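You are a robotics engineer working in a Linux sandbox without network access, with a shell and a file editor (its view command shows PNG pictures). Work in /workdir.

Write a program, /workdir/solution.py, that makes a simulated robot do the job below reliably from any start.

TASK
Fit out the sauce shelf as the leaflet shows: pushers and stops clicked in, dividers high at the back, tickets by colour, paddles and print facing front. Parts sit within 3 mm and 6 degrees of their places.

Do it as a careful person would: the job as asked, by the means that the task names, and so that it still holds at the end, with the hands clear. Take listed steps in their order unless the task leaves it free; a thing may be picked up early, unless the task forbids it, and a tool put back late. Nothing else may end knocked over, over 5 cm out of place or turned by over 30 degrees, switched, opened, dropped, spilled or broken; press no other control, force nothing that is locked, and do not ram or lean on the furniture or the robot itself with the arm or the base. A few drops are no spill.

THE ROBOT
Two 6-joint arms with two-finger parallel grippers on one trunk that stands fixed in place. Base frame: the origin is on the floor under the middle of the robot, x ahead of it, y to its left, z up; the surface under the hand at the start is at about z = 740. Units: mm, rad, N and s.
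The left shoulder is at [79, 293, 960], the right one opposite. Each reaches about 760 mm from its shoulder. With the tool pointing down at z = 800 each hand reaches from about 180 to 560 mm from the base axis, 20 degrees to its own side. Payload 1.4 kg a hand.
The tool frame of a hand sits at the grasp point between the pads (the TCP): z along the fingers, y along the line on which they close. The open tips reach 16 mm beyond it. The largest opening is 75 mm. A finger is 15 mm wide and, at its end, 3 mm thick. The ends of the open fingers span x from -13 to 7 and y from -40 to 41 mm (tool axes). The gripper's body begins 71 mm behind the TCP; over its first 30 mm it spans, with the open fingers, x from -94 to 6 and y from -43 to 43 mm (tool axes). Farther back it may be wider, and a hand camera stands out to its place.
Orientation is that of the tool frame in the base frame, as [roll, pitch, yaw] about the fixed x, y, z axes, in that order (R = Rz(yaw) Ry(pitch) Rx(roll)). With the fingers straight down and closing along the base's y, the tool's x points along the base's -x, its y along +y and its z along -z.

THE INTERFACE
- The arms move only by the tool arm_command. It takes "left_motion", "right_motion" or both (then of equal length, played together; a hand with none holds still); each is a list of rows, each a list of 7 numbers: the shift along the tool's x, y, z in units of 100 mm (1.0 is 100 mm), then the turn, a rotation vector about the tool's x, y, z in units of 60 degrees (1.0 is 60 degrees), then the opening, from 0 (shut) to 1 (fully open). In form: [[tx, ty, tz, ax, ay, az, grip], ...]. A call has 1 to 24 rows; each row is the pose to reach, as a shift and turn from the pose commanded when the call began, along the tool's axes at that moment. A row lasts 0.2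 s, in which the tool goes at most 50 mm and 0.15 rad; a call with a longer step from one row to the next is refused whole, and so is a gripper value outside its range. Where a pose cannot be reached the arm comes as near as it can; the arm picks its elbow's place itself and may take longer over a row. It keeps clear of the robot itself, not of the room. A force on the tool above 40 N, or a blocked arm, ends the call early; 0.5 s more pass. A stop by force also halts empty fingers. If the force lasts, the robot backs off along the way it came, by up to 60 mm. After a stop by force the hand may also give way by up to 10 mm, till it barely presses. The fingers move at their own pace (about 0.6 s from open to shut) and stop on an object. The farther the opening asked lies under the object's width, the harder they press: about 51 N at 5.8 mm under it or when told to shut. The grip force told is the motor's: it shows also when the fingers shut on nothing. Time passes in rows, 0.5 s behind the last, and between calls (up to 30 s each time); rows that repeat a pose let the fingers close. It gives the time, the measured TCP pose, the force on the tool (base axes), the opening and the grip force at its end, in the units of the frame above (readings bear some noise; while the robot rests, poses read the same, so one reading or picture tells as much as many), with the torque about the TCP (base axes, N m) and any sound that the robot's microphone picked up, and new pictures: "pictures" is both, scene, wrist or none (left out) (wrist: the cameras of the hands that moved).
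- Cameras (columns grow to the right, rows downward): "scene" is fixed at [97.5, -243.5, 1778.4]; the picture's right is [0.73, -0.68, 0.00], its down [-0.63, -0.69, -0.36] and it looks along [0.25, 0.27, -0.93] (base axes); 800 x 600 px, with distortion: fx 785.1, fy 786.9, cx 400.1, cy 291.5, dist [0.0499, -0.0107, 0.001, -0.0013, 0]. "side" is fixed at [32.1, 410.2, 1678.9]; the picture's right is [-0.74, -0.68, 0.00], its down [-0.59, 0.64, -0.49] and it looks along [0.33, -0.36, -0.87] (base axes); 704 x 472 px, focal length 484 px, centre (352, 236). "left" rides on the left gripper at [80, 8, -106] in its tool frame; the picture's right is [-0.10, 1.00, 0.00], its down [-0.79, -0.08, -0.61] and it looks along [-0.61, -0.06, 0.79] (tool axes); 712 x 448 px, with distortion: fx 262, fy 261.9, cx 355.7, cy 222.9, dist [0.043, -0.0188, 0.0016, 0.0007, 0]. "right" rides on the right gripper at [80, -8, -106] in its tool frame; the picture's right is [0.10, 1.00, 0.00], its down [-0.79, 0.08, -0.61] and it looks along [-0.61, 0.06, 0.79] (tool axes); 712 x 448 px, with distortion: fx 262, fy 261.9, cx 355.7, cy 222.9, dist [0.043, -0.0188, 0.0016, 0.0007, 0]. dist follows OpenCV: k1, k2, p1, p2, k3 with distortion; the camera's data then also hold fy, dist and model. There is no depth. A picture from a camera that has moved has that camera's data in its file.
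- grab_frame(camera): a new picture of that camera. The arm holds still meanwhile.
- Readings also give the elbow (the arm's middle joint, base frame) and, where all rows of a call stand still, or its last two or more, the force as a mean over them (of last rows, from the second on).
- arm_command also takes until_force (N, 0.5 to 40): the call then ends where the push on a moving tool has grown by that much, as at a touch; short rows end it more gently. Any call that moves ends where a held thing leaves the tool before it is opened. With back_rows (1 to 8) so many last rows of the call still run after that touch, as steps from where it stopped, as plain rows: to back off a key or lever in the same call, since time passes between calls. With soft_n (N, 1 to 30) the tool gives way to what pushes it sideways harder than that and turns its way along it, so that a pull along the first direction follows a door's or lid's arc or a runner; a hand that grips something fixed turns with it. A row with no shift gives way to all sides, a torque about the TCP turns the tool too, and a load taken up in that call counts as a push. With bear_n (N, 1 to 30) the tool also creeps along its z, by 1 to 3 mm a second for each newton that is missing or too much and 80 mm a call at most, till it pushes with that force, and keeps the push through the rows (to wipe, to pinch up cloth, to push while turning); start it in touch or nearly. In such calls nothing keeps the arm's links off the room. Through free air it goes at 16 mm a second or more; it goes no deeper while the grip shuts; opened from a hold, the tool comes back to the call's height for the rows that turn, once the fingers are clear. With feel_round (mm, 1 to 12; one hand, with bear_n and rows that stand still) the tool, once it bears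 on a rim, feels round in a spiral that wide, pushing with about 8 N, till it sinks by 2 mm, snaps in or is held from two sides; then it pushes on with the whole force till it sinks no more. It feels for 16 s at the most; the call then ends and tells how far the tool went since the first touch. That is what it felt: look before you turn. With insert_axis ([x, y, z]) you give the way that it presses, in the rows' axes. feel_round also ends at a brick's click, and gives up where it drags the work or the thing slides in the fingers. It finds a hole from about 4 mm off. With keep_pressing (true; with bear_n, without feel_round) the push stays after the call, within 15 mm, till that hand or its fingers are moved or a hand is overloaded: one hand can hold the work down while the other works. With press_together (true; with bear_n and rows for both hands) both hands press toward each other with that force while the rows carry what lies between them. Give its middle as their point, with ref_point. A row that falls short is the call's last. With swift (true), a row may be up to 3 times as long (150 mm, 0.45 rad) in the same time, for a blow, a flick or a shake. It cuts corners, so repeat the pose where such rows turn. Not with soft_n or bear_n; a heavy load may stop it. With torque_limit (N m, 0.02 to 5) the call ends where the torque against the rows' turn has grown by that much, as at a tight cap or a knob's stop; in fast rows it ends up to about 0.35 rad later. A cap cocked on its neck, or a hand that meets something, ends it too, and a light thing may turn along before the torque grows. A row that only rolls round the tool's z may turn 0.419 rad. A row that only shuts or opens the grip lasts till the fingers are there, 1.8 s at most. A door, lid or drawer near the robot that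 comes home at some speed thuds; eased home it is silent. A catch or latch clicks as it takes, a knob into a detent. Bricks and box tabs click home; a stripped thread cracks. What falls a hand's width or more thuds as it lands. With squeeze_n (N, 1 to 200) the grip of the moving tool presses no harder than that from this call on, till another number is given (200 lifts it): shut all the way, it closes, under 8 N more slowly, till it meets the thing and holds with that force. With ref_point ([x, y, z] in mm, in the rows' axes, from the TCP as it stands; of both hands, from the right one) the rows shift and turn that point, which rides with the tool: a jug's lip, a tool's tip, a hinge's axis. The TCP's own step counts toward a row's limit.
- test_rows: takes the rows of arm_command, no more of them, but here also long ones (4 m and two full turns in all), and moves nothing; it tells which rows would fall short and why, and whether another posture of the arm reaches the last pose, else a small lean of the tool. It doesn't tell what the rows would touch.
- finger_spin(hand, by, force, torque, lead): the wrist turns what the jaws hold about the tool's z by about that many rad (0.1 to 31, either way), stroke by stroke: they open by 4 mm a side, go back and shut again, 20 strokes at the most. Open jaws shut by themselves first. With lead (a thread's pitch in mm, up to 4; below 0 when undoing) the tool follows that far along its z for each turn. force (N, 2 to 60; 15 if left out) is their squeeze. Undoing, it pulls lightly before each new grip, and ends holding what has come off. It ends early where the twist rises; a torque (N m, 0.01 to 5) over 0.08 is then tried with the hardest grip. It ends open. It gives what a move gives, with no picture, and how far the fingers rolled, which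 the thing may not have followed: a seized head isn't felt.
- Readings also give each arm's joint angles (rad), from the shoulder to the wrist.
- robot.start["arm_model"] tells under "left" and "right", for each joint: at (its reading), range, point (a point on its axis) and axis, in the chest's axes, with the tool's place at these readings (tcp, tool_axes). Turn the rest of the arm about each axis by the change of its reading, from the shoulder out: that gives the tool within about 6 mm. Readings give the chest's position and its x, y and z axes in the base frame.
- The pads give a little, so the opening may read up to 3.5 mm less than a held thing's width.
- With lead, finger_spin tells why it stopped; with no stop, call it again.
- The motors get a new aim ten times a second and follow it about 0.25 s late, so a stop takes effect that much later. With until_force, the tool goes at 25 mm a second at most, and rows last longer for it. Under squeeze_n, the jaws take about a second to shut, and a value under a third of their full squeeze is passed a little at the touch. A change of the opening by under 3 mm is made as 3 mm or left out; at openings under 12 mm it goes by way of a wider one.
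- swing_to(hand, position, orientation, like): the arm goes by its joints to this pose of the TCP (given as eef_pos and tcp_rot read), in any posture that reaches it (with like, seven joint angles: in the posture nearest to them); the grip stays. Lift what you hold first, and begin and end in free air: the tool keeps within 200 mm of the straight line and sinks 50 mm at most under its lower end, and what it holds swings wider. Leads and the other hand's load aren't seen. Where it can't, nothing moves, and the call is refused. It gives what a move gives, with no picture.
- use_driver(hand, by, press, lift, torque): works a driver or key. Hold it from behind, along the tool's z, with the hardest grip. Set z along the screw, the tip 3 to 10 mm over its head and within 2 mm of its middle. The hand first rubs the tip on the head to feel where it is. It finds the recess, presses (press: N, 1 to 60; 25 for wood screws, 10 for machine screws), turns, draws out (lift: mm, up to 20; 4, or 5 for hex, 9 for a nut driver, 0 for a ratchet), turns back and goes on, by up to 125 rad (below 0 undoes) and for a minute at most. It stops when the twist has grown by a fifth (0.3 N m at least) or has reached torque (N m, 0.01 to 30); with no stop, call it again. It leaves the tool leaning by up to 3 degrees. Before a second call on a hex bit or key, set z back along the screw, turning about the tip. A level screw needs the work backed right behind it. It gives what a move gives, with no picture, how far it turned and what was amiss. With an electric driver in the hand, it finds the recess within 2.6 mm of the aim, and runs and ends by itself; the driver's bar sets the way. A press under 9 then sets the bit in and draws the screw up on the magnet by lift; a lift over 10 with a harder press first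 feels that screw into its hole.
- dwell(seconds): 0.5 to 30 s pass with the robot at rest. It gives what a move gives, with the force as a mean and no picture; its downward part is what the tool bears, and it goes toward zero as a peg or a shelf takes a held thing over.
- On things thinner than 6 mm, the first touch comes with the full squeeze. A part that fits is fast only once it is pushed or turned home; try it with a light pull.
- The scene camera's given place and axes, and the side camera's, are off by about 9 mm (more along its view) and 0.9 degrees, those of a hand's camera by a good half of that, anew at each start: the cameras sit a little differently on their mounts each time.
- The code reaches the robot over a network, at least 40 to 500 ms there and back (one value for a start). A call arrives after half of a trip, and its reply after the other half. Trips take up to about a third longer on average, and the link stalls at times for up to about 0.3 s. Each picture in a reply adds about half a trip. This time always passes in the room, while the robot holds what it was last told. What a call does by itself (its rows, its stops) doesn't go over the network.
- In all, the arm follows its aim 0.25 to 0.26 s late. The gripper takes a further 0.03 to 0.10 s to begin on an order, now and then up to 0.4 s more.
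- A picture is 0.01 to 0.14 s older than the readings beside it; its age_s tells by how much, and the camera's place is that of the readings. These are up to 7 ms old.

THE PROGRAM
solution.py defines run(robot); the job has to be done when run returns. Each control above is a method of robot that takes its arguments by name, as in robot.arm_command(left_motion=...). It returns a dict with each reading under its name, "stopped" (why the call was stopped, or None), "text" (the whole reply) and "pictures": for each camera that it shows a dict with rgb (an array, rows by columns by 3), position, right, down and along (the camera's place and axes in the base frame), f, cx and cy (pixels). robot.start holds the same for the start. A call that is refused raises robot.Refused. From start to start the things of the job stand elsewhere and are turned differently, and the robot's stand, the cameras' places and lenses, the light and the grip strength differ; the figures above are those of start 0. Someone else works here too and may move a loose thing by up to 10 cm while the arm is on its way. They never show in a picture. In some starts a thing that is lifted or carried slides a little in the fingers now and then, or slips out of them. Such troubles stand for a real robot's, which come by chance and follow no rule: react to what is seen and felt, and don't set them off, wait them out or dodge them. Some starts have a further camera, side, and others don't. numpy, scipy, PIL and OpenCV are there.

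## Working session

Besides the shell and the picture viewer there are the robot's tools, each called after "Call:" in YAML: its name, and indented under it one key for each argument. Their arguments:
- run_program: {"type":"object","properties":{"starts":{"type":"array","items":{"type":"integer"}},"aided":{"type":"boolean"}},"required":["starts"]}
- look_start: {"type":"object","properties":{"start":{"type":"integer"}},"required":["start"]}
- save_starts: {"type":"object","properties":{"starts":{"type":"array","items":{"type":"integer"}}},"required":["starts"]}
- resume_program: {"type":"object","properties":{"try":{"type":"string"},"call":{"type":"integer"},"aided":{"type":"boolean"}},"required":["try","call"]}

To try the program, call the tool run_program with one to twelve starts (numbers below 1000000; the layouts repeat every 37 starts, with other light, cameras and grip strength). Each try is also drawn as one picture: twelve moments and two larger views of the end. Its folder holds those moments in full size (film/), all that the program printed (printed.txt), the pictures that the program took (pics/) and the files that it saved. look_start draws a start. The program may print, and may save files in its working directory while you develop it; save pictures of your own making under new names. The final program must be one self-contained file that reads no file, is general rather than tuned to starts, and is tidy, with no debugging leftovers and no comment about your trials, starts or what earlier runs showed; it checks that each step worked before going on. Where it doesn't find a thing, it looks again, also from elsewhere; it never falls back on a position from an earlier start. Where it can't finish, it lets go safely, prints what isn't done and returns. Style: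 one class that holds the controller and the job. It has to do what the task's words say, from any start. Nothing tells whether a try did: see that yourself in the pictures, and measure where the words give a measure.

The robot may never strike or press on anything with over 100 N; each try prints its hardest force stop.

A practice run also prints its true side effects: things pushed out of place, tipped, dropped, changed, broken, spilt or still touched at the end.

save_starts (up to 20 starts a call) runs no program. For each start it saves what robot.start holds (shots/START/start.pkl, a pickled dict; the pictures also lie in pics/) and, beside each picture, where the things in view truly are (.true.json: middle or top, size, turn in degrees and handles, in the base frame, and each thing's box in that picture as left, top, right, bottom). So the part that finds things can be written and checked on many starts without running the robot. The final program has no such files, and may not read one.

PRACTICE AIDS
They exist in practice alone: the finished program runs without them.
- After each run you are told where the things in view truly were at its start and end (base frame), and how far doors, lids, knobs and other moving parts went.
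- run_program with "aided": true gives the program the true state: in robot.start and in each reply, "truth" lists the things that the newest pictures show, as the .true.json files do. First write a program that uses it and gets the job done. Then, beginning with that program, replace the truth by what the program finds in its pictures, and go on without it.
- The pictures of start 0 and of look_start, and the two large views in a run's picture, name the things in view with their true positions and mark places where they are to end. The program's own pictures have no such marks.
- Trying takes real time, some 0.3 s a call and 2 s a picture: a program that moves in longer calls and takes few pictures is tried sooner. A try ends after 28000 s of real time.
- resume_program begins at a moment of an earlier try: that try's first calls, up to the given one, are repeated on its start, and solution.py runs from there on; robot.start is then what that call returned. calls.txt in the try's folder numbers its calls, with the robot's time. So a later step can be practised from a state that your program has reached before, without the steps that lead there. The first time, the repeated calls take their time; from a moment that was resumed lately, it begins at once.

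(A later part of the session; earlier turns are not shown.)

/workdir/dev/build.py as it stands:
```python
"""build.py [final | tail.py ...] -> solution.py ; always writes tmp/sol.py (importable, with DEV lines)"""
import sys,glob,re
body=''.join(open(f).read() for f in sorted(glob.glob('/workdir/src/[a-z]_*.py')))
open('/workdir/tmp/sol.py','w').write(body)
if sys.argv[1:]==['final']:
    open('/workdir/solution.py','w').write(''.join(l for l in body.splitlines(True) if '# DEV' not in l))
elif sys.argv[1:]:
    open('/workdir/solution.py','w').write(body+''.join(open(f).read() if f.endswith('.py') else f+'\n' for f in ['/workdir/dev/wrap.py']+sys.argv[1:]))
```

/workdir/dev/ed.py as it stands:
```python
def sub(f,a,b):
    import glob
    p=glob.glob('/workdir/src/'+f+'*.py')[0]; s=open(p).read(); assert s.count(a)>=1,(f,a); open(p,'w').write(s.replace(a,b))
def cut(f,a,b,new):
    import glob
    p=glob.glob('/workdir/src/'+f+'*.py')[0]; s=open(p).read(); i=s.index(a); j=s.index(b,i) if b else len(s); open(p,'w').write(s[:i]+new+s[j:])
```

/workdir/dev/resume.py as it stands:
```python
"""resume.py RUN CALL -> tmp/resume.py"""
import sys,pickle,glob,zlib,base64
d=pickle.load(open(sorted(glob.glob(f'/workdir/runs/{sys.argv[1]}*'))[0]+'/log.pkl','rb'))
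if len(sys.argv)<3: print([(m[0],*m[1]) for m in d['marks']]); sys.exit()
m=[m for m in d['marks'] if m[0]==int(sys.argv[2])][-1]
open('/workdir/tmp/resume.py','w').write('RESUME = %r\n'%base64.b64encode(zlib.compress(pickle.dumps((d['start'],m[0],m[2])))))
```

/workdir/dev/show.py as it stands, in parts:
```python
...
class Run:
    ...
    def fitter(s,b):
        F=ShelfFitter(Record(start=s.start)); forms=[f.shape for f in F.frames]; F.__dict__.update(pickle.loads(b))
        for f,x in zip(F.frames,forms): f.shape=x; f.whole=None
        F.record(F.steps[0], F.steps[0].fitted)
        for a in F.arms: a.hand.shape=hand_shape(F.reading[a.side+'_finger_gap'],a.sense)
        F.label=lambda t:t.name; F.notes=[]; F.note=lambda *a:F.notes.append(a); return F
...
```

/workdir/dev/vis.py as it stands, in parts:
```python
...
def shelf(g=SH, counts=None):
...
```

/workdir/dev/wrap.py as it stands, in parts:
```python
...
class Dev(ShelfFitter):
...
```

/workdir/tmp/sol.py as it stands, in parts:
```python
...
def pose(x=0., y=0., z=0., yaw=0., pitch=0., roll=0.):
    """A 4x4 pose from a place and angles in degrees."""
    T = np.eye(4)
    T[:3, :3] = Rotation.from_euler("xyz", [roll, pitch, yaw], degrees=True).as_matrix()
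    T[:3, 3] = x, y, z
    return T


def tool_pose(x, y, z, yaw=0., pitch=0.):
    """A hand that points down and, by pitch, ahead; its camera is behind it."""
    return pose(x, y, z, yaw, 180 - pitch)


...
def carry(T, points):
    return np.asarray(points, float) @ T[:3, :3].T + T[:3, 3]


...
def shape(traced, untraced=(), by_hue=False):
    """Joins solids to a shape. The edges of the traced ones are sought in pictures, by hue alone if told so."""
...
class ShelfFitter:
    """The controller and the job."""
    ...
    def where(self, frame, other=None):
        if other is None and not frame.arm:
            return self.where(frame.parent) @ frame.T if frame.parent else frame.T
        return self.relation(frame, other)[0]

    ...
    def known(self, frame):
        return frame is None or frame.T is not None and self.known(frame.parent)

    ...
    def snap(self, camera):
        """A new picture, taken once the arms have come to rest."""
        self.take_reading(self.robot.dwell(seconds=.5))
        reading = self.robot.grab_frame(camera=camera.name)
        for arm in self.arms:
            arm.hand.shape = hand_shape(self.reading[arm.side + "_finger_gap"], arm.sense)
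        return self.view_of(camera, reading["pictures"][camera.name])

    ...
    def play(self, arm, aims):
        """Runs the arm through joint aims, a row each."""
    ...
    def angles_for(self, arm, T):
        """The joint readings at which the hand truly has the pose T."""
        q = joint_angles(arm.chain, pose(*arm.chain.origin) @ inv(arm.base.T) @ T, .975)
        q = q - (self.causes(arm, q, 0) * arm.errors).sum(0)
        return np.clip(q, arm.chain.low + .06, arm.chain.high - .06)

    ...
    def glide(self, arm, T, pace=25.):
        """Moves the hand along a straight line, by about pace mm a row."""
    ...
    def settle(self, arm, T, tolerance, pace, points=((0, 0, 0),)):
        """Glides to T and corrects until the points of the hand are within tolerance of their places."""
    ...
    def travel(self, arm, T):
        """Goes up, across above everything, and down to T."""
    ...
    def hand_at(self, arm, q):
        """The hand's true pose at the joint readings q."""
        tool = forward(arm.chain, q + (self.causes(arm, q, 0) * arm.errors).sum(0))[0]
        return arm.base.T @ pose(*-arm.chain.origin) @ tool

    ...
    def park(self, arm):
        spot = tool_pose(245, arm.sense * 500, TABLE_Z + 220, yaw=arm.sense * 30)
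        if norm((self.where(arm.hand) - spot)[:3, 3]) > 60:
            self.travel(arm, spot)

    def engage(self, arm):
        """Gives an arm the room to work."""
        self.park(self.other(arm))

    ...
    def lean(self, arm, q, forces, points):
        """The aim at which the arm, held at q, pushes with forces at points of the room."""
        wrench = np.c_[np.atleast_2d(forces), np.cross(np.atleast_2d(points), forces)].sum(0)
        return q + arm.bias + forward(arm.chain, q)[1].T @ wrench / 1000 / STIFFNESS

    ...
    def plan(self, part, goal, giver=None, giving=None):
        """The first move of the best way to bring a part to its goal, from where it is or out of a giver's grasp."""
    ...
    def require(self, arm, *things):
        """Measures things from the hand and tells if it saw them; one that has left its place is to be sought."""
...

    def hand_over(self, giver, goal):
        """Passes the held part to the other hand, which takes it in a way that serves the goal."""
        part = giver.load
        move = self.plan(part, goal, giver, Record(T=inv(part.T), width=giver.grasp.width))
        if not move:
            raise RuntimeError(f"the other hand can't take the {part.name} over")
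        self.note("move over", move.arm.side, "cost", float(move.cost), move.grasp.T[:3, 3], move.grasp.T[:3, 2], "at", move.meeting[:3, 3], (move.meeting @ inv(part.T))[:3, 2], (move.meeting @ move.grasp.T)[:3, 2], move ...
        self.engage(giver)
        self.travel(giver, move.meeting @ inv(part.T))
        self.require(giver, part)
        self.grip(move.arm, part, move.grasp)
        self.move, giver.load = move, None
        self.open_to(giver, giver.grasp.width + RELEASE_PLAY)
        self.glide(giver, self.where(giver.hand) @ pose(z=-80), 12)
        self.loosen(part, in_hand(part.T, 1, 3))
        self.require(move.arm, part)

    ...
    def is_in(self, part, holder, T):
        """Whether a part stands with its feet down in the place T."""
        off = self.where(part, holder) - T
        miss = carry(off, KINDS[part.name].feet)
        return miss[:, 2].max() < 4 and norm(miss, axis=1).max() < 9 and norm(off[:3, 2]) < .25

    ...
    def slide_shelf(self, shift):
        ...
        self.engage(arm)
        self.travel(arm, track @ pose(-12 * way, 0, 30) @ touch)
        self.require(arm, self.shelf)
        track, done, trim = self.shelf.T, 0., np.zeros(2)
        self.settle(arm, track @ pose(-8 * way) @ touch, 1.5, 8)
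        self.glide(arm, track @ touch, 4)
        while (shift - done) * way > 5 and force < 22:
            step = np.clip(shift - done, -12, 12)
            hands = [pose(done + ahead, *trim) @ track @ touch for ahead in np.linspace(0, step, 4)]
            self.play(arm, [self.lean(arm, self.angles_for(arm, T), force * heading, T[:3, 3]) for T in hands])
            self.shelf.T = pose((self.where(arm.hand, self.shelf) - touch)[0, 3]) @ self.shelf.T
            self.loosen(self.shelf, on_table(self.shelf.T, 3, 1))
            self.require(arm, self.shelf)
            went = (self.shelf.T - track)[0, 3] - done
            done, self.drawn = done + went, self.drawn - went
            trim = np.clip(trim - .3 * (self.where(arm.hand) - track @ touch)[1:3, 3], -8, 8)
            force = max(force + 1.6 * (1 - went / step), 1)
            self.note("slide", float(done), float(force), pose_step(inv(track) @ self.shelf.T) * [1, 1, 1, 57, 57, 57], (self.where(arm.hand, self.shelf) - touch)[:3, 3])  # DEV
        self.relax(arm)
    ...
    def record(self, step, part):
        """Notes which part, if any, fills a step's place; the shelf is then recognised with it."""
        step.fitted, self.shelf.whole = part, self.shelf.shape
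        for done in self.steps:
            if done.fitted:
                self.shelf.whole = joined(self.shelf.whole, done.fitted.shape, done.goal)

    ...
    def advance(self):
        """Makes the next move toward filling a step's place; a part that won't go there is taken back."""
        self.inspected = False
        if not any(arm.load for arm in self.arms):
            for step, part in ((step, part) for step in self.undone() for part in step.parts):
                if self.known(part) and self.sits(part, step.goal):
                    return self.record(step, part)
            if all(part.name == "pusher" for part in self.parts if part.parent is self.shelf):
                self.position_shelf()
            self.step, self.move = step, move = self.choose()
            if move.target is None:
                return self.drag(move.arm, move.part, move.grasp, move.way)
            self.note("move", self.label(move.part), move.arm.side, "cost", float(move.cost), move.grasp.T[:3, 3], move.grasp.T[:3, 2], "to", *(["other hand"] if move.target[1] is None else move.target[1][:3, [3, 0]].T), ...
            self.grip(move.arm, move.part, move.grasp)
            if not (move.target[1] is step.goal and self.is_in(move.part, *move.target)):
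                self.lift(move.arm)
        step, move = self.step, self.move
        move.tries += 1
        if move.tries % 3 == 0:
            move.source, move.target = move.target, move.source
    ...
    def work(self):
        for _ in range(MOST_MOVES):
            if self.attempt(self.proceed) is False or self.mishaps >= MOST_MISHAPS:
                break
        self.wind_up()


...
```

```bash
cd /workdir && export OMP_NUM_THREADS=1 && cat > tmp/e1.py <<'E'
import sys; sys.path.insert(0,'dev')
from ed import *
sub('h_','''            hands = [pose(done + ahead, *trim) @ track @ touch for ahead in np.linspace(0, step, 4)]
            self.play(arm, [self.lean(arm, self.angles_for(arm, T), force * heading, T[:3, 3]) for T in hands])
''','''            hand = pose(done + step, *trim) @ track @ touch
            aim = self.lean(arm, self.angles_for(arm, hand), force * heading, hand[:3, 3])
            self.play(arm, np.linspace(arm.aim, aim, 16))       # slowly: a jerk would tip the header
''')
sub('h_','''                    return self.record(step, part)
''','''                    return self.record(step, part)
                if (part is self.header and self.known(part) and self.is_in(part, self.shelf, step.goal)
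                        and not self.plan(part, step.goal)):
                    self.set_upright(part, step.goal)
                    return self.record(step, part)
''')
sub('g_','''    def hand_over(self''','''    def set_upright(self, part, goal):
        """Rests the shut fingertips on the top of a part that leans in its place, and draws it upright."""
        def on_top(T, height):
            top = carry(T, (0, 0, part.shape.corners[:, 2].max()))
            return tool_pose(*top + (0, 0, height), -20 * arm.sense, 50) @ pose(-6.5, 0, -14.5)

        arm = self.left if self.shelf.T[1, 3] > 0 else self.right
        self.engage(arm)
        arm.gap = 0.
        self.travel(arm, on_top(self.where(part), 20))
        self.require(arm, self.shelf, part)
        self.settle(arm, on_top(self.where(part), 1), 1.5, 4)
        push = self.lean(arm, arm.q, (0, 0, -1.5), self.where(arm.hand)[:3, 3]) - arm.q - arm.bias
        arm.bias = arm.bias + push
        self.play(arm, np.linspace(arm.aim, arm.aim + push, 4))
        self.settle(arm, on_top(self.shelf.T @ goal, 0), 1.5, 2)
        arm.bias = arm.bias - push
        self.glide(arm, pose(z=40) @ self.where(arm.hand), 5)

    def hand_over(self''')
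E
python tmp/e1.py && python dev/build.py && cat > tmp/p1.py <<'E'
import sys; sys.path.insert(0,'dev')
from show import *
R=Run('054_start510'); b=[m for m in R.marks if m[0]==802][-1][2]; F=R.fitter(b)
for x,y in ((570,10),(570,-40),(570,-90),(510,60),(460,110)):
  for pitch in (30,40,50):
    arm=F.left if y>0 else F.right
    out=[]
    for h in (0,20,40):
        T=tool_pose(x+101+12,y,870+h,-20*arm.sense,pitch)@pose(-6.5,0,-14.5)
        q=F.angles_for(arm,T); out+=[norm((F.hand_at(arm,q)-T)[:3,3]).round(1)]
    print(x,y,pitch,out,q,np.minimum(q-arm.chain.low,arm.chain.high-q).min().round(2))
E
python tmp/p1.py
```

```text
570 10 30 [np.float64(95.9), np.float64(101.3), np.float64(107.4)] [-0.45  1.14  0.22  1.27 -0.08 -0.14] 0.12
570 10 40 [np.float64(51.4), np.float64(56.6), np.float64(62.5)] [-0.45  1.15  0.22  1.08 -0.1  -0.13] 0.12
570 10 50 [np.float64(9.1), np.float64(13.8), np.float64(19.2)] [-0.46  1.17  0.22  0.89 -0.11 -0.12] 0.12
570 -40 30 [np.float64(69.4), np.float64(75.3), np.float64(81.8)] [ 0.39  1.12  0.22  1.21 -0.03  0.07] 0.12
570 -40 40 [np.float64(24.6), np.float64(30.3), np.float64(36.7)] [ 0.39  1.12  0.22  1.03 -0.02  0.07] 0.12
570 -40 50 [np.float64(0.2), np.float64(0.2), np.float64(0.2)] [ 0.39  1.06  0.4   0.74 -0.01  0.06] 0.3
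570 -90 30 [np.float64(52.5), np.float64(58.5), np.float64(65.2)] [ 0.31  1.11  0.22  1.22 -0.07 -0.  ] 0.12
570 -90 40 [np.float64(7.6), np.float64(13.4), np.float64(20.0)] [ 0.31  1.11  0.22  1.04 -0.07  0.  ] 0.12
570 -90 50 [np.float64(0.2), np.float64(0.2), np.float64(0.2)] [ 0.31  0.93  0.65  0.62 -0.07  0.01] 0.55
510 60 30 [np.float64(23.3), np.float64(29.5), np.float64(36.3)] [-0.42  1.1   0.22  1.31 -0.06 -0.11] 0.12
510 60 40 [np.float64(0.0), np.float64(0.0), np.float64(0.0)] [-0.42  1.    0.43  1.02 -0.07 -0.11] 0.33
510 60 50 [np.float64(0.0), np.float64(0.0), np.float64(0.0)] [-0.42  0.77  0.94  0.56 -0.09 -0.1 ] 0.84
460 110 30 [np.float64(0.1), np.float64(0.1), np.float64(0.1)] [-0.36  0.84  0.65  1.14 -0.04 -0.06] 0.55
460 110 40 [np.float64(0.0), np.float64(0.0), np.float64(0.0)] [-0.37  0.64  1.07  0.74 -0.04 -0.06] 0.97
460 110 50 [np.float64(0.0), np.float64(0.0), np.float64(0.0)] [-0.37  0.51  1.37  0.39 -0.04 -0.06] 1.27
```

```bash
cd /workdir && export OMP_NUM_THREADS=1 && sed -i 's/-20 \* arm.sense, 50) @ pose(-6.5/-20 * arm.sense, 58) @ pose(-6.5/' src/g_handle.py && cat > dev/x7.py <<'E'

def main(F):
    def truth(tag):
        F.snap(F.cameras['scene'])
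        for t in F.robot.last.get('truth', []):
            if 'header' in t['name'] or 'shelf' in t['name'] and 'rack' not in t['name']: print(tag, t['name'], t['centre'], t.get('tilt'), t.get('yaw'))
    goal = F.steps[-1].goal
    truth('begin')
    F.work()
    truth('pushed back')
    for lean in (6, -6, 6):
        F.set_upright(F.header, goal @ pose(pitch=lean))
        for arm in F.arms: F.park(arm)
        truth('tipped %d' % lean)
        F.inspected = False; F.steps[-1].repeats = 0
        F.work()
        truth('righted')
E
python dev/resume.py 054_start510 758 && python dev/build.py tmp/resume.py dev/x7.py
```

```text
(no output)
```

Call:
resume_program:
  try: "054_start510"
  call: 758
  aided: true

```text
start 510: the program ran to its end; ended at 1374 s after 166 calls; force stops 0; side effects: none; picture: runs/061_start510/film.png
truly, at the start (base frame, mm): lane divider middle [550.0, 231.0, 775.0], turned -90.0 degrees; lane divider middle [550.0, 273.0, 775.0], turned -90.0 degrees; lane divider middle [550.0, 315.0, 775.0], turned -90.0 degrees; lane divider middle [550.0, 357.0, 775.0], turned -90.0 degrees; marinara ticket middle [615.0, -333.0, 758.0], turned -90.0 degrees; pesto ticket middle [675.0, -333.0, 758.0], turned -90.0 degrees; alfredo ticket middle [555.0, -333.0, 758.0], turned -90.0 degrees; header sign middle [550.0, 403.0, 800.0], turned 0.0 degrees; pusher middle [418.0, -218.0, 759.0], turned 24.0 degrees; front stop middle [555.0, -237.0, 766.0], turned -90.0 degrees; pusher middle [427.0, -302.0, 759.0], turned -11.0 degrees; front stop middle [615.0, -237.0, 766.0], turned -90.0 degrees; pusher middle [457.0, -379.0, 759.0], turned -105.0 degrees; front stop middle [675.0, -237.0, 766.0], turned -90.0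 degrees; sealed dip cup middle [435.0, 548.0, 760.0], turned -90.0 degrees; brown pizza box left front ear middle [404.0, 698.0, 741.0], turned to 0.0 degrees (shut 90.0, open 0.0)
truly, at the end (base frame, mm): lane divider middle [552.0, -124.0, 785.0], turned -90.0 degrees; lane divider middle [551.0, -36.0, 785.0], turned -90.0 degrees; lane divider middle [551.0, 51.0, 785.0], turned -90.0 degrees; lane divider middle [550.0, 140.0, 785.0], turned -89.0 degrees; marinara ticket middle [444.0, 94.0, 768.0], turned -90.0 degrees; pesto ticket middle [445.0, 7.0, 768.0], turned -90.0 degrees; alfredo ticket middle [446.0, -81.0, 768.0], turned -90.0 degrees; header sign middle [652.0, 8.0, 810.0], turned -90.0 degrees; pusher middle [598.0, -80.0, 783.0], turned -89.0 degrees; front stop middle [472.0, 95.0, 776.0], turned -90.0 degrees; pusher middle [596.0, 96.0, 783.0], turned -89.0 degrees; front stop middle [472.0, 7.0, 776.0], turned -90.0 degrees; pusher middle [597.0, 8.0, 783.0], turned -89.0 degrees; front stop middle [473.0, -81.0, 776.0], turned -90.0 degrees; sealed dip cup middle [435.0, 548.0, 760.0], turned -90.0 degrees; brown pizza box inner wall middle [530.0, 645.0, 741.0], turned to 0.0 degrees (shut 90.0, open 0.0)
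truly, parts that move: brown pizza box left front ear turns from 90 (shut) to 0 (open) degrees: 0 at the start, 0 to 0 on the way, 0 at the end; brown pizza box inner wall turns from 90 (shut) to 0 (open) degrees: 0 at the start, 0 to 0 on the way, 0 at the end
begin header sign [564.0, 8.0, 810.0] 0 -89.0
begin sauce shelf [462.0, 7.0, 752.0] 0 -89.0
pushed back header sign [652.0, 8.0, 810.0] 0 -90.0
tipped 6 header sign [652.0, 8.0, 810.0] 0 -90.0
righted header sign [652.0, 8.0, 810.0] 0 -90.0
tipped -6 header sign [658.0, 8.0, 810.0] 6 -90.0
Mishap: a header doesn't sit right
righted header sign [652.0, 8.0, 810.0] 0 -90.0
tipped 6 header sign [652.0, 8.0, 810.0] 0 -90.0
righted header sign [652.0, 8.0, 810.0] 0 -90.0
calls 924 robot t 1373.3 real 262 in calls 244
```

```bash
cd /workdir && grep -n "slide" runs/061_start510/log.txt | cut -c1-170; awk -F'[][]' '$2>=803 && $2<=900' runs/061_start510/log.txt | grep -E "settle|header|shelf|MISHAP|stopped" | cut -c1-190
```

```text
7:[770] slide 2.87 8.22 [ 2.88  0.58 -0.02  0.   -0.    0.11] [ 1.07 -1.39  1.11]
10:[773] slide 7.06 9.26 [ 7.06  0.37 -0.02  0.   -0.   -0.  ] [ 1.07 -1.3   1.74]
12:[776] slide 16.11 9.65 [16.12  0.11 -0.04 -0.   -0.    0.11] [ 0.8 -1.4  3.7]
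14:[779] slide 27.75 9.70 [27.75 -0.33 -0.06 -0.   -0.01  0.2 ] [ 0.66 -1.78  5.2 ]
16:[782] slide 41.85 9.42 [41.84 -0.53 -0.07 -0.01 -0.    0.33] [ 0.42 -1.91  7.05]
18:[785] slide 58.93 8.74 [58.92 -0.71 -0.08  0.    0.    0.18] [ 0.39 -1.95  5.66]
20:[788] slide 70.95 8.74 [70.95 -0.66 -0.1   0.    0.    0.24] [ 0.52 -2.03  4.63]
22:[791] slide 82.06 8.86 [82.06 -0.61 -0.11  0.   -0.    0.07] [ 0.59 -1.87  3.12]
24:[794] slide 88.55 9.03 [88.56 -0.09 -0.13  0.01 -0.    0.07] [ 0.66 -1.7   2.98]
[804]   fit shelf0 OK  sh 0.86 n 1873 blur 0.3 chi 9 [-0.26 -0.05  0.17 -0.19  0.08 -0.09]
[804]   fit header0 OK  sh 0.96 n 187 blur 0.4 chi 1 [ 0.05 -0.08 -0.11 -0.03  0.22  0.16]
[804] sits header0 [-1.18 -0.49  0.12] [ 0.17 -0.79  0.19]
[812]   fit shelf0 OK  sh 0.88 n 370 blur 1.2 chi 8 [-0.32 -0.51  0.11 -0.02  0.04  0.28]
[812]   fit header0 OK  sh 1.00 n 217 blur 0.9 chi 8 [-0.62  0.56  0.11  0.18  0.59  0.37]
[813] settle [-1.1  -2.02 -2.6 ] [-2.17  4.39 -2.45  1.56 -2.96 -2.51] [-1.16 -0.49  4.1  -3.81 -1.16 -2.53]
[814] settle [-0.39 -2.16 -1.57] [-1.92  4.23 -3.2  -1.66 -2.98 -2.56] [-2.03  1.42  2.66 -4.52 -2.51 -3.7 ]
[815] settle [-0.05 -0.57 -0.8 ] [ 0.94  1.71 -2.31  1.41  3.66  2.38] [-1.62  2.18  1.62 -3.89 -0.89 -2.66]
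[817] settle [2.1  2.55 2.01] [ 3.82 -3.07  0.41 -3.78  6.64  7.74] [ 0.01 12.53  9.58 20.67  3.87  0.34]
[818] settle [1.79 2.38 1.63] [ 2.59 -0.39 -2.29  0.69  0.86  0.4 ] [ 1.16 12.36  9.44 20.99  4.24  0.49]
[819] settle [1.52 2.28 1.16] [ 2.29 -0.11 -2.29  1.4   0.19 -1.53] [ 2.18 12.33  8.48 21.17  4.31  0.23]
[820] settle [1.46 2.13 1.53] [ 1.49 -0.73 -2.53  1.57 -2.58 -1.78] [ 2.85 12.2   7.41 21.74  3.38 -0.42]
[829]   fit shelf0 OK  sh 0.85 n 1848 blur 0.3 chi 5 [ 0.37  0.03 -0.42  0.12 -0.02 -0.01]
[829]   fit header0 OK  sh 0.93 n 180 blur 2.1 chi 0 [ 0.04 -0.12  0.41  0.2  -1.02  0.02]
[833]   fit shelf0 OK  sh 0.85 n 1883 blur 0.3 chi 7 [-0.28  0.04  0.23 -0.14  0.01 -0.1 ]
[833]   fit header0 OK  sh 0.94 n 185 blur 0.4 chi 1 [ 0.12 -0.14 -0.28  0.01  0.36  0.18]
[833] sits header0 [-0.85 -0.52  0.09] [ 0.21 -0.66  0.19]
[841]   fit shelf0 OK  sh 0.92 n 368 blur 1.2 chi 4 [-0.09 -0.25 -0.05 -0.    0.04  0.18]
[841]   fit header0 OK  sh 0.99 n 216 blur 0.9 chi 5 [-0.54  0.4   0.06  0.08  0.51  0.32]
[842] settle [-1.4  -2.65 -1.64] [-2.57  2.21 -0.89  0.38 -0.97 -1.35] [-1.55 -0.87  4.09 -4.67 -1.38 -1.26]
[843] settle [-0.97 -2.82  0.19] [-2.31 -1.34  3.37 -6.64 -0.11 -1.48] [-2.59 -1.47  5.39 -6.16 -1.43 -1.91]
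[844] settle [-1.17 -0.99 -0.11] [-0.81  1.45 -5.78 11.33 -1.25  0.11] [-2.97 -0.85  2.78 -1.05 -1.52 -1.88]
[845] settle [-0.64 -0.19 -0.08] [ 0.63 -0.04 -4.94  9.44  2.12 -0.18] [-2.74 -0.87  0.56  3.2  -0.62 -1.9 ]
[847] settle [ 2.25 -2.38 10.9 ] [ -0.76 -12.67  -1.25  -9.72  -3.77  -2.35] [-3.09  5.21  7.79 25.1  -0.18 -3.12]
[848] settle [ 4.56 -3.13 12.85] [  0.42 -11.69  -2.08 -22.03   2.3   -1.47] [-2.99 -0.03  7.42 18.46  0.67 -3.49]
[849] settle [ 5.16 -2.46 11.36] [  0.64  -7.4   -5.87 -20.15   1.44   2.69] [-2.98 -3.32  5.91 11.71  0.86 -3.1 ]
[850] settle [ 3.37 -1.09  5.67] [  0.02  -1.41  -4.66 -12.4   -2.55   0.93] [-2.98 -3.9   4.05  6.14  0.39 -2.9 ]
[859]   fit shelf0 OK  sh 0.84 n 1849 blur 0.3 chi 9 [ 0.29  0.41  0.15  0.11 -0.06  0.04]
[859]   fit header0 OK  sh 0.82 n 195 blur 2.1 chi 2 [-0.04 -0.27  0.37  0.12  4.    0.01]
[863]   fit shelf0 OK  sh 0.83 n 1894 blur 0.3 chi 12 [-0.31 -0.09  0.32 -0.18 -0.02 -0.11]
[863]   fit header0 OK  sh 0.93 n 196 blur 0.4 chi 6 [ 0.15 -0.11 -0.01  0.04  0.73  0.33]
[863] sits header0 [ 7.32 -0.57 -0.05] [0.18 4.72 0.33]
[863] MISHAP a header doesn't sit right
[869] sits header0 [ 7.32 -0.57 -0.05] [0.18 4.72 0.33]
[875]   fit shelf0 OK  sh 0.96 n 96 blur 1.0 chi 2 [-0.05  0.68  0.63  0.04  0.01 -0.04]
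[875]   fit header0 OK  sh 1.00 n 218 blur 1.0 chi 10 [-0.78 -0.22 -0.53  0.09  1.14 -0.04]
[876] settle [-0.81 -1.08 -1.63] [-0.41  1.81 -1.2   2.14  1.2  -0.23] [-1.66  3.65 -3.94 -0.58  1.47 -1.62]
[877] settle [-0.96 -1.05 -2.1 ] [-0.5   1.84  0.74  0.28  0.8   0.76] [-1.78  4.46 -3.63 -0.45  1.81 -1.51]
[878] settle [-1.05 -1.35 -0.25] [-0.76 -1.21  0.35  1.63  0.6  -0.03] [-1.99  3.92 -3.51 -0.17  2.04 -1.52]
[879] settle [-0.47 -1.42 -0.36] [-0.33  2.22 -2.01  0.54  0.94  0.19] [-2.11  4.84 -3.93  0.08  2.35 -1.51]
[881] settle [-2.26  0.87 -0.31] [-0.03 -5.44  7.34  6.78 -2.92  1.82] [-2.13 14.3   7.21 29.47  3.02 -1.2 ]
[882] settle [-1.25  0.9  -0.6 ] [-0.1  -1.04  0.29  8.63 -5.55 -0.13] [-2.17 13.82  7.33 33.36  0.56 -1.25]
[883] settle [-1.14  0.77  0.1 ] [ 0.62 -1.88 -0.73  9.91 -1.01  0.32] [-1.96 13.09  7.24 37.83  0.12 -1.24]
[888]   fit shelf0 OK  sh 0.86 n 1877 blur 0.3 chi 7 [ 0.46  0.04 -0.61  0.09 -0.03 -0.02]
[888]   fit header0 OK  sh 0.90 n 185 blur 2.1 chi 1 [-0.04 -0.27  0.14  0.27 -0.86  0.04]
[892]   fit shelf0 OK  sh 0.84 n 1868 blur 0.2 chi 5 [-0.11 -0.02  0.04 -0.12  0.07 -0.05]
[892]   fit header0 OK  sh 0.91 n 183 blur 0.4 chi 0 [ 0.05 -0.1  -0.12 -0.04  0.1   0.09]
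[892] sits header0 [-1.11 -0.64  0.03] [ 0.22 -0.74  0.12]
[900]   fit shelf0 OK  sh 0.86 n 357 blur 1.1 chi 6 [-0.18 -0.64 -0.05  0.   -0.    0.21]
[900]   fit header0 OK  sh 0.99 n 214 blur 0.9 chi 9 [-0.59  0.58  0.2   0.14  0.52  0.43]
```

```bash
cd /workdir && export OMP_NUM_THREADS=1 && cat > dev/x7.py <<'E'

def main(F):
    def truth(tag):
        F.snap(F.left.camera if tag.startswith(' ') else F.cameras['scene'])
        for t in F.robot.last.get('truth', []):
            if 'header' in t['name']: print(tag, t['centre'], t.get('tilt'), 'tip', carry(F.where(F.left.hand), (6.5, 0, 14.5)))
    goal = F.steps[-1].goal
    F.work()
    play = ShelfFitter.play
    def spy(s, arm, aims):
        play(s, arm, aims)
        if s.where(arm.hand)[0, 3] > 600: truth('   %d' % s.robot.n)
    Dev.play = spy
    for lean in (5, -4, 7):
        F.set_upright(F.header, goal @ pose(pitch=lean))
        for arm in F.arms: F.park(arm)
        truth('tipped %d' % lean)
        F.inspected = False; F.steps[-1].repeats = 0
        F.work()
        truth('righted')
E
python dev/build.py tmp/resume.py dev/x7.py
```

```text
(no output)
```

Call:
resume_program:
  try: "054_start510"
  call: 758
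  aided: true

```text
start 510: the program ran to its end; ended at 1527 s after 318 calls; force stops 0; side effects: none; picture: runs/062_start510/film.png
truly, at the start (base frame, mm): lane divider middle [550.0, 231.0, 775.0], turned -90.0 degrees; lane divider middle [550.0, 273.0, 775.0], turned -90.0 degrees; lane divider middle [550.0, 315.0, 775.0], turned -90.0 degrees; lane divider middle [550.0, 357.0, 775.0], turned -90.0 degrees; marinara ticket middle [615.0, -333.0, 758.0], turned -90.0 degrees; pesto ticket middle [675.0, -333.0, 758.0], turned -90.0 degrees; alfredo ticket middle [555.0, -333.0, 758.0], turned -90.0 degrees; header sign middle [550.0, 403.0, 800.0], turned 0.0 degrees; pusher middle [418.0, -218.0, 759.0], turned 24.0 degrees; front stop middle [555.0, -237.0, 766.0], turned -90.0 degrees; pusher middle [427.0, -302.0, 759.0], turned -11.0 degrees; front stop middle [615.0, -237.0, 766.0], turned -90.0 degrees; pusher middle [457.0, -379.0, 759.0], turned -105.0 degrees; front stop middle [675.0, -237.0, 766.0], turned -90.0 degrees; sealed dip cup middle [435.0, 548.0, 760.0], turned -90.0 degrees; brown pizza box left front ear middle [404.0, 698.0, 741.0], turned to 0.0 degrees (shut 90.0, open 0.0)
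truly, at the end (base frame, mm): lane divider middle [548.0, -123.0, 785.0], turned -90.0 degrees; lane divider middle [547.0, -35.0, 785.0], turned -90.0 degrees; lane divider middle [546.0, 52.0, 785.0], turned -90.0 degrees; lane divider middle [546.0, 140.0, 785.0], turned -89.0 degrees; marinara ticket middle [440.0, 95.0, 768.0], turned -90.0 degrees; pesto ticket middle [441.0, 8.0, 768.0], turned -90.0 degrees; alfredo ticket middle [441.0, -81.0, 768.0], turned -90.0 degrees; header sign middle [648.0, 9.0, 810.0], turned -90.0 degrees; pusher middle [593.0, -79.0, 783.0], turned -90.0 degrees; front stop middle [467.0, 96.0, 776.0], turned -90.0 degrees; pusher middle [592.0, 97.0, 783.0], turned -89.0 degrees; front stop middle [468.0, 8.0, 776.0], turned -90.0 degrees; pusher middle [593.0, 9.0, 783.0], turned -89.0 degrees; front stop middle [469.0, -80.0, 776.0], turned -90.0 degrees; sealed dip cup middle [435.0, 548.0, 760.0], turned -90.0 degrees; brown pizza box inner wall middle [530.0, 645.0, 741.0], turned to 0.0 degrees (shut 90.0, open 0.0)
truly, parts that move: brown pizza box left front ear turns from 90 (shut) to 0 (open) degrees: 0 at the start, 0 to 0 on the way, 0 at the end; brown pizza box inner wall turns from 90 (shut) to 0 (open) degrees: 0 at the start, 0 to 0 on the way, 0 at the end
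 9.0, 810.0] 6 tip [657.6    9.26 870.53]
   905 [654.0, 9.0, 810.0] 6 tip [657.6    8.72 869.97]
   908 [648.0, 9.0, 810.0] 0 tip [649.65  10.52 870.16]
   911 [648.0, 9.0, 810.0] 0 tip [648.03   9.97 870.41]
   914 [648.0, 9.0, 810.0] 0 tip [646.06   9.93 904.24]
   917 [648.0, 9.0, 810.0] 0 tip [644.19   9.38 913.75]
righted [648.0, 9.0, 810.0] 0 tip [240.18 496.27 947.16]
   931 [648.0, 9.0, 810.0] 0 tip [645.02  12.75 916.55]
   934 [648.0, 9.0, 810.0] 0 tip [646.03  11.3  893.34]
   939 [648.0, 9.0, 810.0] 0 tip [645.98  10.71 871.62]
   942 [648.0, 9.0, 810.0] 0 tip [647.15   9.95 872.51]
   945 [648.0, 9.0, 810.0] 0 tip [645.95  10.4  871.42]
   948 [648.0, 9.0, 810.0] 0 tip [645.33   9.61 870.64]
   951 [648.0, 9.0, 810.0] 0 tip [641.67   9.8  870.48]
   954 [648.0, 9.0, 810.0] 0 tip [638.92  10.32 870.84]
   957 [648.0, 9.0, 810.0] 0 tip [638.18  10.68 905.97]
   960 [648.0, 9.0, 810.0] 0 tip [637.08  10.94 914.6 ]
tipped -4 [648.0, 9.0, 810.0] 0 tip [240.58 495.47 947.83]
righted [648.0, 9.0, 810.0] 0 tip [240.17 496.14 947.71]
   978 [648.0, 9.0, 810.0] 0 tip [644.71  10.8  917.37]
   981 [648.0, 9.0, 810.0] 0 tip [646.48  10.58 893.7 ]
   986 [648.0, 9.0, 810.0] 0 tip [646.98  10.04 873.07]
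   989 [648.0, 9.0, 810.0] 0 tip [646.85  10.06 871.91]
   992 [648.0, 9.0, 810.0] 0 tip [646.27  10.57 871.26]
   995 [648.0, 9.0, 810.0] 0 tip [647.22  10.07 872.7 ]
   998 [648.0, 9.0, 810.0] 0 tip [646.46  10.31 870.49]
   1001 [650.0, 9.0, 810.0] 2 tip [658.1    7.5  867.75]
   1004 [650.0, 9.0, 810.0] 2 tip [659.05   7.88 867.69]
   1007 [650.0, 9.0, 810.0] 2 tip [658.8    7.69 867.52]
   1010 [650.0, 9.0, 810.0] 2 tip [658.91   7.75 867.45]
   1013 [654.0, 9.0, 810.0] 6 tip [660.5    8.17 901.94]
   1016 [654.0, 9.0, 810.0] 6 tip [660.53   7.82 914.68]
tipped 7 [654.0, 9.0, 810.0] 6 tip [239.9  496.01 950.29]
Mishap: a header doesn't sit right
   1038 [654.0, 9.0, 810.0] 6 tip [656.65   8.7  917.62]
   1041 [654.0, 9.0, 810.0] 6 tip [657.45   8.11 893.84]
   1046 [654.0, 9.0, 810.0] 6 tip [658.51   8.58 870.63]
   1049 [654.0, 9.0, 810.0] 6 tip [659.24   8.29 869.92]
   1052 [649.0, 9.0, 810.0] 1 tip [650.04  12.65 870.46]
   1055 [648.0, 9.0, 810.0] 0 tip [648.41  10.48 870.3 ]
   1058 [648.0, 9.0, 810.0] 0 tip [647.91   9.83 870.28]
   1061 [648.0, 9.0, 810.0] 0 tip [645.69  10.79 904.86]
   1064 [648.0, 9.0, 810.0] 0 tip [643.85  10.27 913.09]
righted [648.0, 9.0, 810.0] 0 tip [240.68 495.07 946.09]
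calls 1076 robot t 1526.7 real 385 in calls 363
```

```bash
cd /workdir && export OMP_NUM_THREADS=1 && cat > dev/x7.py <<'E'

def main(F):
    def truth(tag):
        F.snap(F.cameras['scene'])
        for t in F.robot.last.get('truth', []):
            if 'header' in t['name']: print(tag, t['centre'], t.get('tilt'))
    goal = F.steps[-1].goal
    F.work()
    arm = F.left
    for back in (-3, -4, -5):
        at = lambda x, z: tool_pose(*carry(F.shelf.T @ goal, (x, 0, 120 + z)), -20, 58) @ pose(-6.5, 0, -14.5)
        arm.gap = 0.
        F.travel(arm, at(12, 20)); F.require(arm, F.shelf, F.header)
        F.settle(arm, at(12, -3), 1.5, 4)
        F.glide(arm, at(12, -9), 2); F.glide(arm, at(back, -9), 1); F.glide(arm, at(back, 30), 3)
        for a in F.arms: F.park(a)
        truth('tipped %d' % back)
        F.inspected = False; F.steps[-1].repeats = 0
        F.work()
        truth('righted')
E
python dev/build.py tmp/resume.py dev/x7.py
```

```text
(no output)
```

Call:
resume_program:
  try: "054_start510"
  call: 758
  aided: true

```text
start 510: the program ran to its end; ended at 1556 s after 263 calls; force stops 0; side effects: none; picture: runs/063_start510/film.png
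truly, at the start (base frame, mm): lane divider middle [550.0, 231.0, 775.0], turned -90.0 degrees; lane divider middle [550.0, 273.0, 775.0], turned -90.0 degrees; lane divider middle [550.0, 315.0, 775.0], turned -90.0 degrees; lane divider middle [550.0, 357.0, 775.0], turned -90.0 degrees; marinara ticket middle [615.0, -333.0, 758.0], turned -90.0 degrees; pesto ticket middle [675.0, -333.0, 758.0], turned -90.0 degrees; alfredo ticket middle [555.0, -333.0, 758.0], turned -90.0 degrees; header sign middle [550.0, 403.0, 800.0], turned 0.0 degrees; pusher middle [418.0, -218.0, 759.0], turned 24.0 degrees; front stop middle [555.0, -237.0, 766.0], turned -90.0 degrees; pusher middle [427.0, -302.0, 759.0], turned -11.0 degrees; front stop middle [615.0, -237.0, 766.0], turned -90.0 degrees; pusher middle [457.0, -379.0, 759.0], turned -105.0 degrees; front stop middle [675.0, -237.0, 766.0], turned -90.0 degrees; sealed dip cup middle [435.0, 548.0, 760.0], turned -90.0 degrees; brown pizza box left front ear middle [404.0, 698.0, 741.0], turned to 0.0 degrees (shut 90.0, open 0.0)
truly, at the end (base frame, mm): lane divider middle [554.0, -123.0, 785.0], turned -90.0 degrees; lane divider middle [553.0, -35.0, 785.0], turned -90.0 degrees; lane divider middle [553.0, 52.0, 785.0], turned -90.0 degrees; lane divider middle [552.0, 140.0, 785.0], turned -89.0 degrees; marinara ticket middle [446.0, 95.0, 768.0], turned -90.0 degrees; pesto ticket middle [448.0, 7.0, 768.0], turned -90.0 degrees; alfredo ticket middle [448.0, -80.0, 768.0], turned -90.0 degrees; header sign middle [655.0, 10.0, 810.0], turned -90.0 degrees; pusher middle [600.0, -79.0, 783.0], turned -89.0 degrees; front stop middle [474.0, 96.0, 776.0], turned -90.0 degrees; pusher middle [598.0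, 97.0, 783.0], turned -89.0 degrees; front stop middle [474.0, 8.0, 776.0], turned -90.0 degrees; pusher middle [599.0, 9.0, 783.0], turned -89.0 degrees; front stop middle [475.0, -80.0, 776.0], turned -90.0 degrees; sealed dip cup middle [435.0, 548.0, 760.0], turned -90.0 degrees; brown pizza box inner wall middle [530.0, 645.0, 741.0], turned to 0.0 degrees (shut 90.0, open 0.0)
truly, parts that move: brown pizza box left front ear turns from 90 (shut) to 0 (open) degrees: 0 at the start, 0 to 0 on the way, 0 at the end; brown pizza box inner wall turns from 90 (shut) to 0 (open) degrees: 0 at the start, 0 to 0 on the way, 0 at the end
tipped -3 [649.0, 9.0, 810.0] 6
Mishap: a header doesn't sit right
Mishap: a header doesn't sit right
Mishap: a header doesn't sit right
righted [654.0, 9.0, 810.0] 0
tipped -4 [649.0, 9.0, 810.0] 6
Mishap: a header doesn't sit right
righted [655.0, 9.0, 810.0] 0
tipped -5 [649.0, 10.0, 810.0] 6
Mishap: a header doesn't sit right
righted [655.0, 10.0, 810.0] 0
calls 1021 robot t 1556.0 real 355 in calls 330
```

```bash
cd /workdir && awk -F'[][]' '$2>=830 && $2<=930' runs/063_start510/log.txt | grep -E "settle|sits header|MISHAP|stopped" | cut -c1-150
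```

```text
[833] sits header0 [-8.92 -0.37 -0.44] [ 0.1  -5.99  0.09]
[840] settle [-1.39 -1.27 -0.83] [-1.54 -0.67  0.47  3.11 -2.14 -0.78] [-2.95  1.72 -2.89  0.69 -2.47  0.12]
[841] settle [-1.01 -1.6  -1.01] [-2.02  1.8   1.05 -1.71 -3.96 -0.11] [-3.84  2.31 -2.62 -0.07 -4.24  0.08]
[842] settle [-0.84 -0.57 -0.29] [ 0.24 -1.53  0.99  1.92  1.47 -0.6 ] [-3.74  1.63 -2.22  0.78 -3.58  0.04]
[844] settle [ 9.88  1.6  16.47] [  6.9   -9.87 -16.91 -18.74   1.16   4.67] [-0.7   8.79 -1.19 20.17 -1.14  1.35]
[845] settle [4.67 2.27 6.53] [  3.61  -7.06   7.08 -23.88  -0.98  -0.77] [ 0.72  6.21  1.96 13.49 -1.32  1.15]
[846] settle [3.43 1.18 6.51] [  1.55  -7.68   5.63 -18.66  -1.64  -1.41] [ 1.38  2.84  4.37  6.74 -1.47  1.01]
[847] settle [3.02 1.27 6.44] [ 2.08 -5.19 -4.82 -2.9   1.47 -1.57] [ 2.18  0.51  2.28  5.44 -0.99  0.66]
[856] sits header0 [ 7.14 -0.33 -0.26] [0.12 4.68 0.27]
[856] MISHAP a header doesn't sit right
[862] sits header0 [ 7.14 -0.33 -0.26] [0.12 4.68 0.27]
[869] settle [-0.43 -1.09 -2.72] [-0.49  4.7  -2.13 -0.17  0.45  1.56] [-2.16  1.4   0.26 -4.2  -0.4   0.13]
[870] settle [-0.85 -0.52 -0.44] [ 0.15 -1.33  0.95  2.6   1.39  0.32] [-2.12  0.78  0.68 -3.92 -0.03  0.28]
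[872] settle [-3.04  0.19  0.04] [-0.92 -5.96  4.25 13.85 -2.78 -1.84] [-2.52 10.04 10.43 28.64  0.59 -0.65]
[873] settle [-1.91 -0.45 -0.26] [-0.91 -0.43 -4.15 14.67 -2.22 -0.92] [-2.91  9.84  8.57 35.24 -0.39 -1.01]
[874] settle [-1.85 -0.59 -0.14] [-0.94 -1.53 -0.86 10.34 -2.09 -2.09] [-3.31  9.36  8.18 39.9  -1.3  -1.64]
[875] settle [-1.55 -0.44 -0.06] [-0.1  -0.88 -1.91 10.35  1.4  -1.09] [-3.35  8.97  7.45 40.   -0.65 -2.12]
[884] sits header0 [ 7.37 -0.37 -0.19] [0.19 4.75 0.23]
[884] MISHAP a header doesn't sit right
[890] sits header0 [ 7.37 -0.37 -0.19] [0.19 4.75 0.23]
[897] settle [-0.47 -0.58 -0.67] [ 0.19 -0.39  0.96 -0.25  1.88 -0.08] [-0.91  0.12  1.12 -2.37  1.36  0.24]
[899] settle [-2.74 -0.52  0.02] [-1.4  -5.42  6.25  7.31 -2.72 -2.52] [-1.55  9.64 11.76 27.21  1.91 -1.05]
[900] settle [-2.06 -0.94  0.21] [-1.83 -0.26 -6.75 17.56 -3.86  0.43] [-2.36  9.52  8.71 33.96  0.2  -0.86]
[901] settle [-1.07 -0.91  0.05] [-0.98 -1.67  3.74 -1.05 -2.46 -0.35] [-2.81  9.06 10.39 33.51 -0.9  -0.88]
[910] sits header0 [-1.24 -0.42  0.09] [ 0.18 -0.83  0.13]
[919] settle [-1.02 -2.71  0.14] [ -2.78  -2.97   7.61 -10.73  -3.38  -3.59] [-1.81 -1.95  5.54 -6.31 -1.23 -0.59]
[920] settle [-1.09 -2.06  1.59] [-0.84  0.67 -9.45 13.32  5.18  4.42] [-2.2  -1.66  1.29 -0.28  1.04  1.33]
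[921] settle [-0.62 -1.48  2.02] [-0.74 -2.22 -5.13  7.23 -1.33 -1.34] [-2.48 -2.4  -1.02  2.98  0.41  0.69]
[922] settle [-0.41 -1.12  0.97] [-0.2   0.09 -2.38  2.85  1.98 -0.11] [-2.56 -2.37 -2.1   4.27  1.24  0.62]
```

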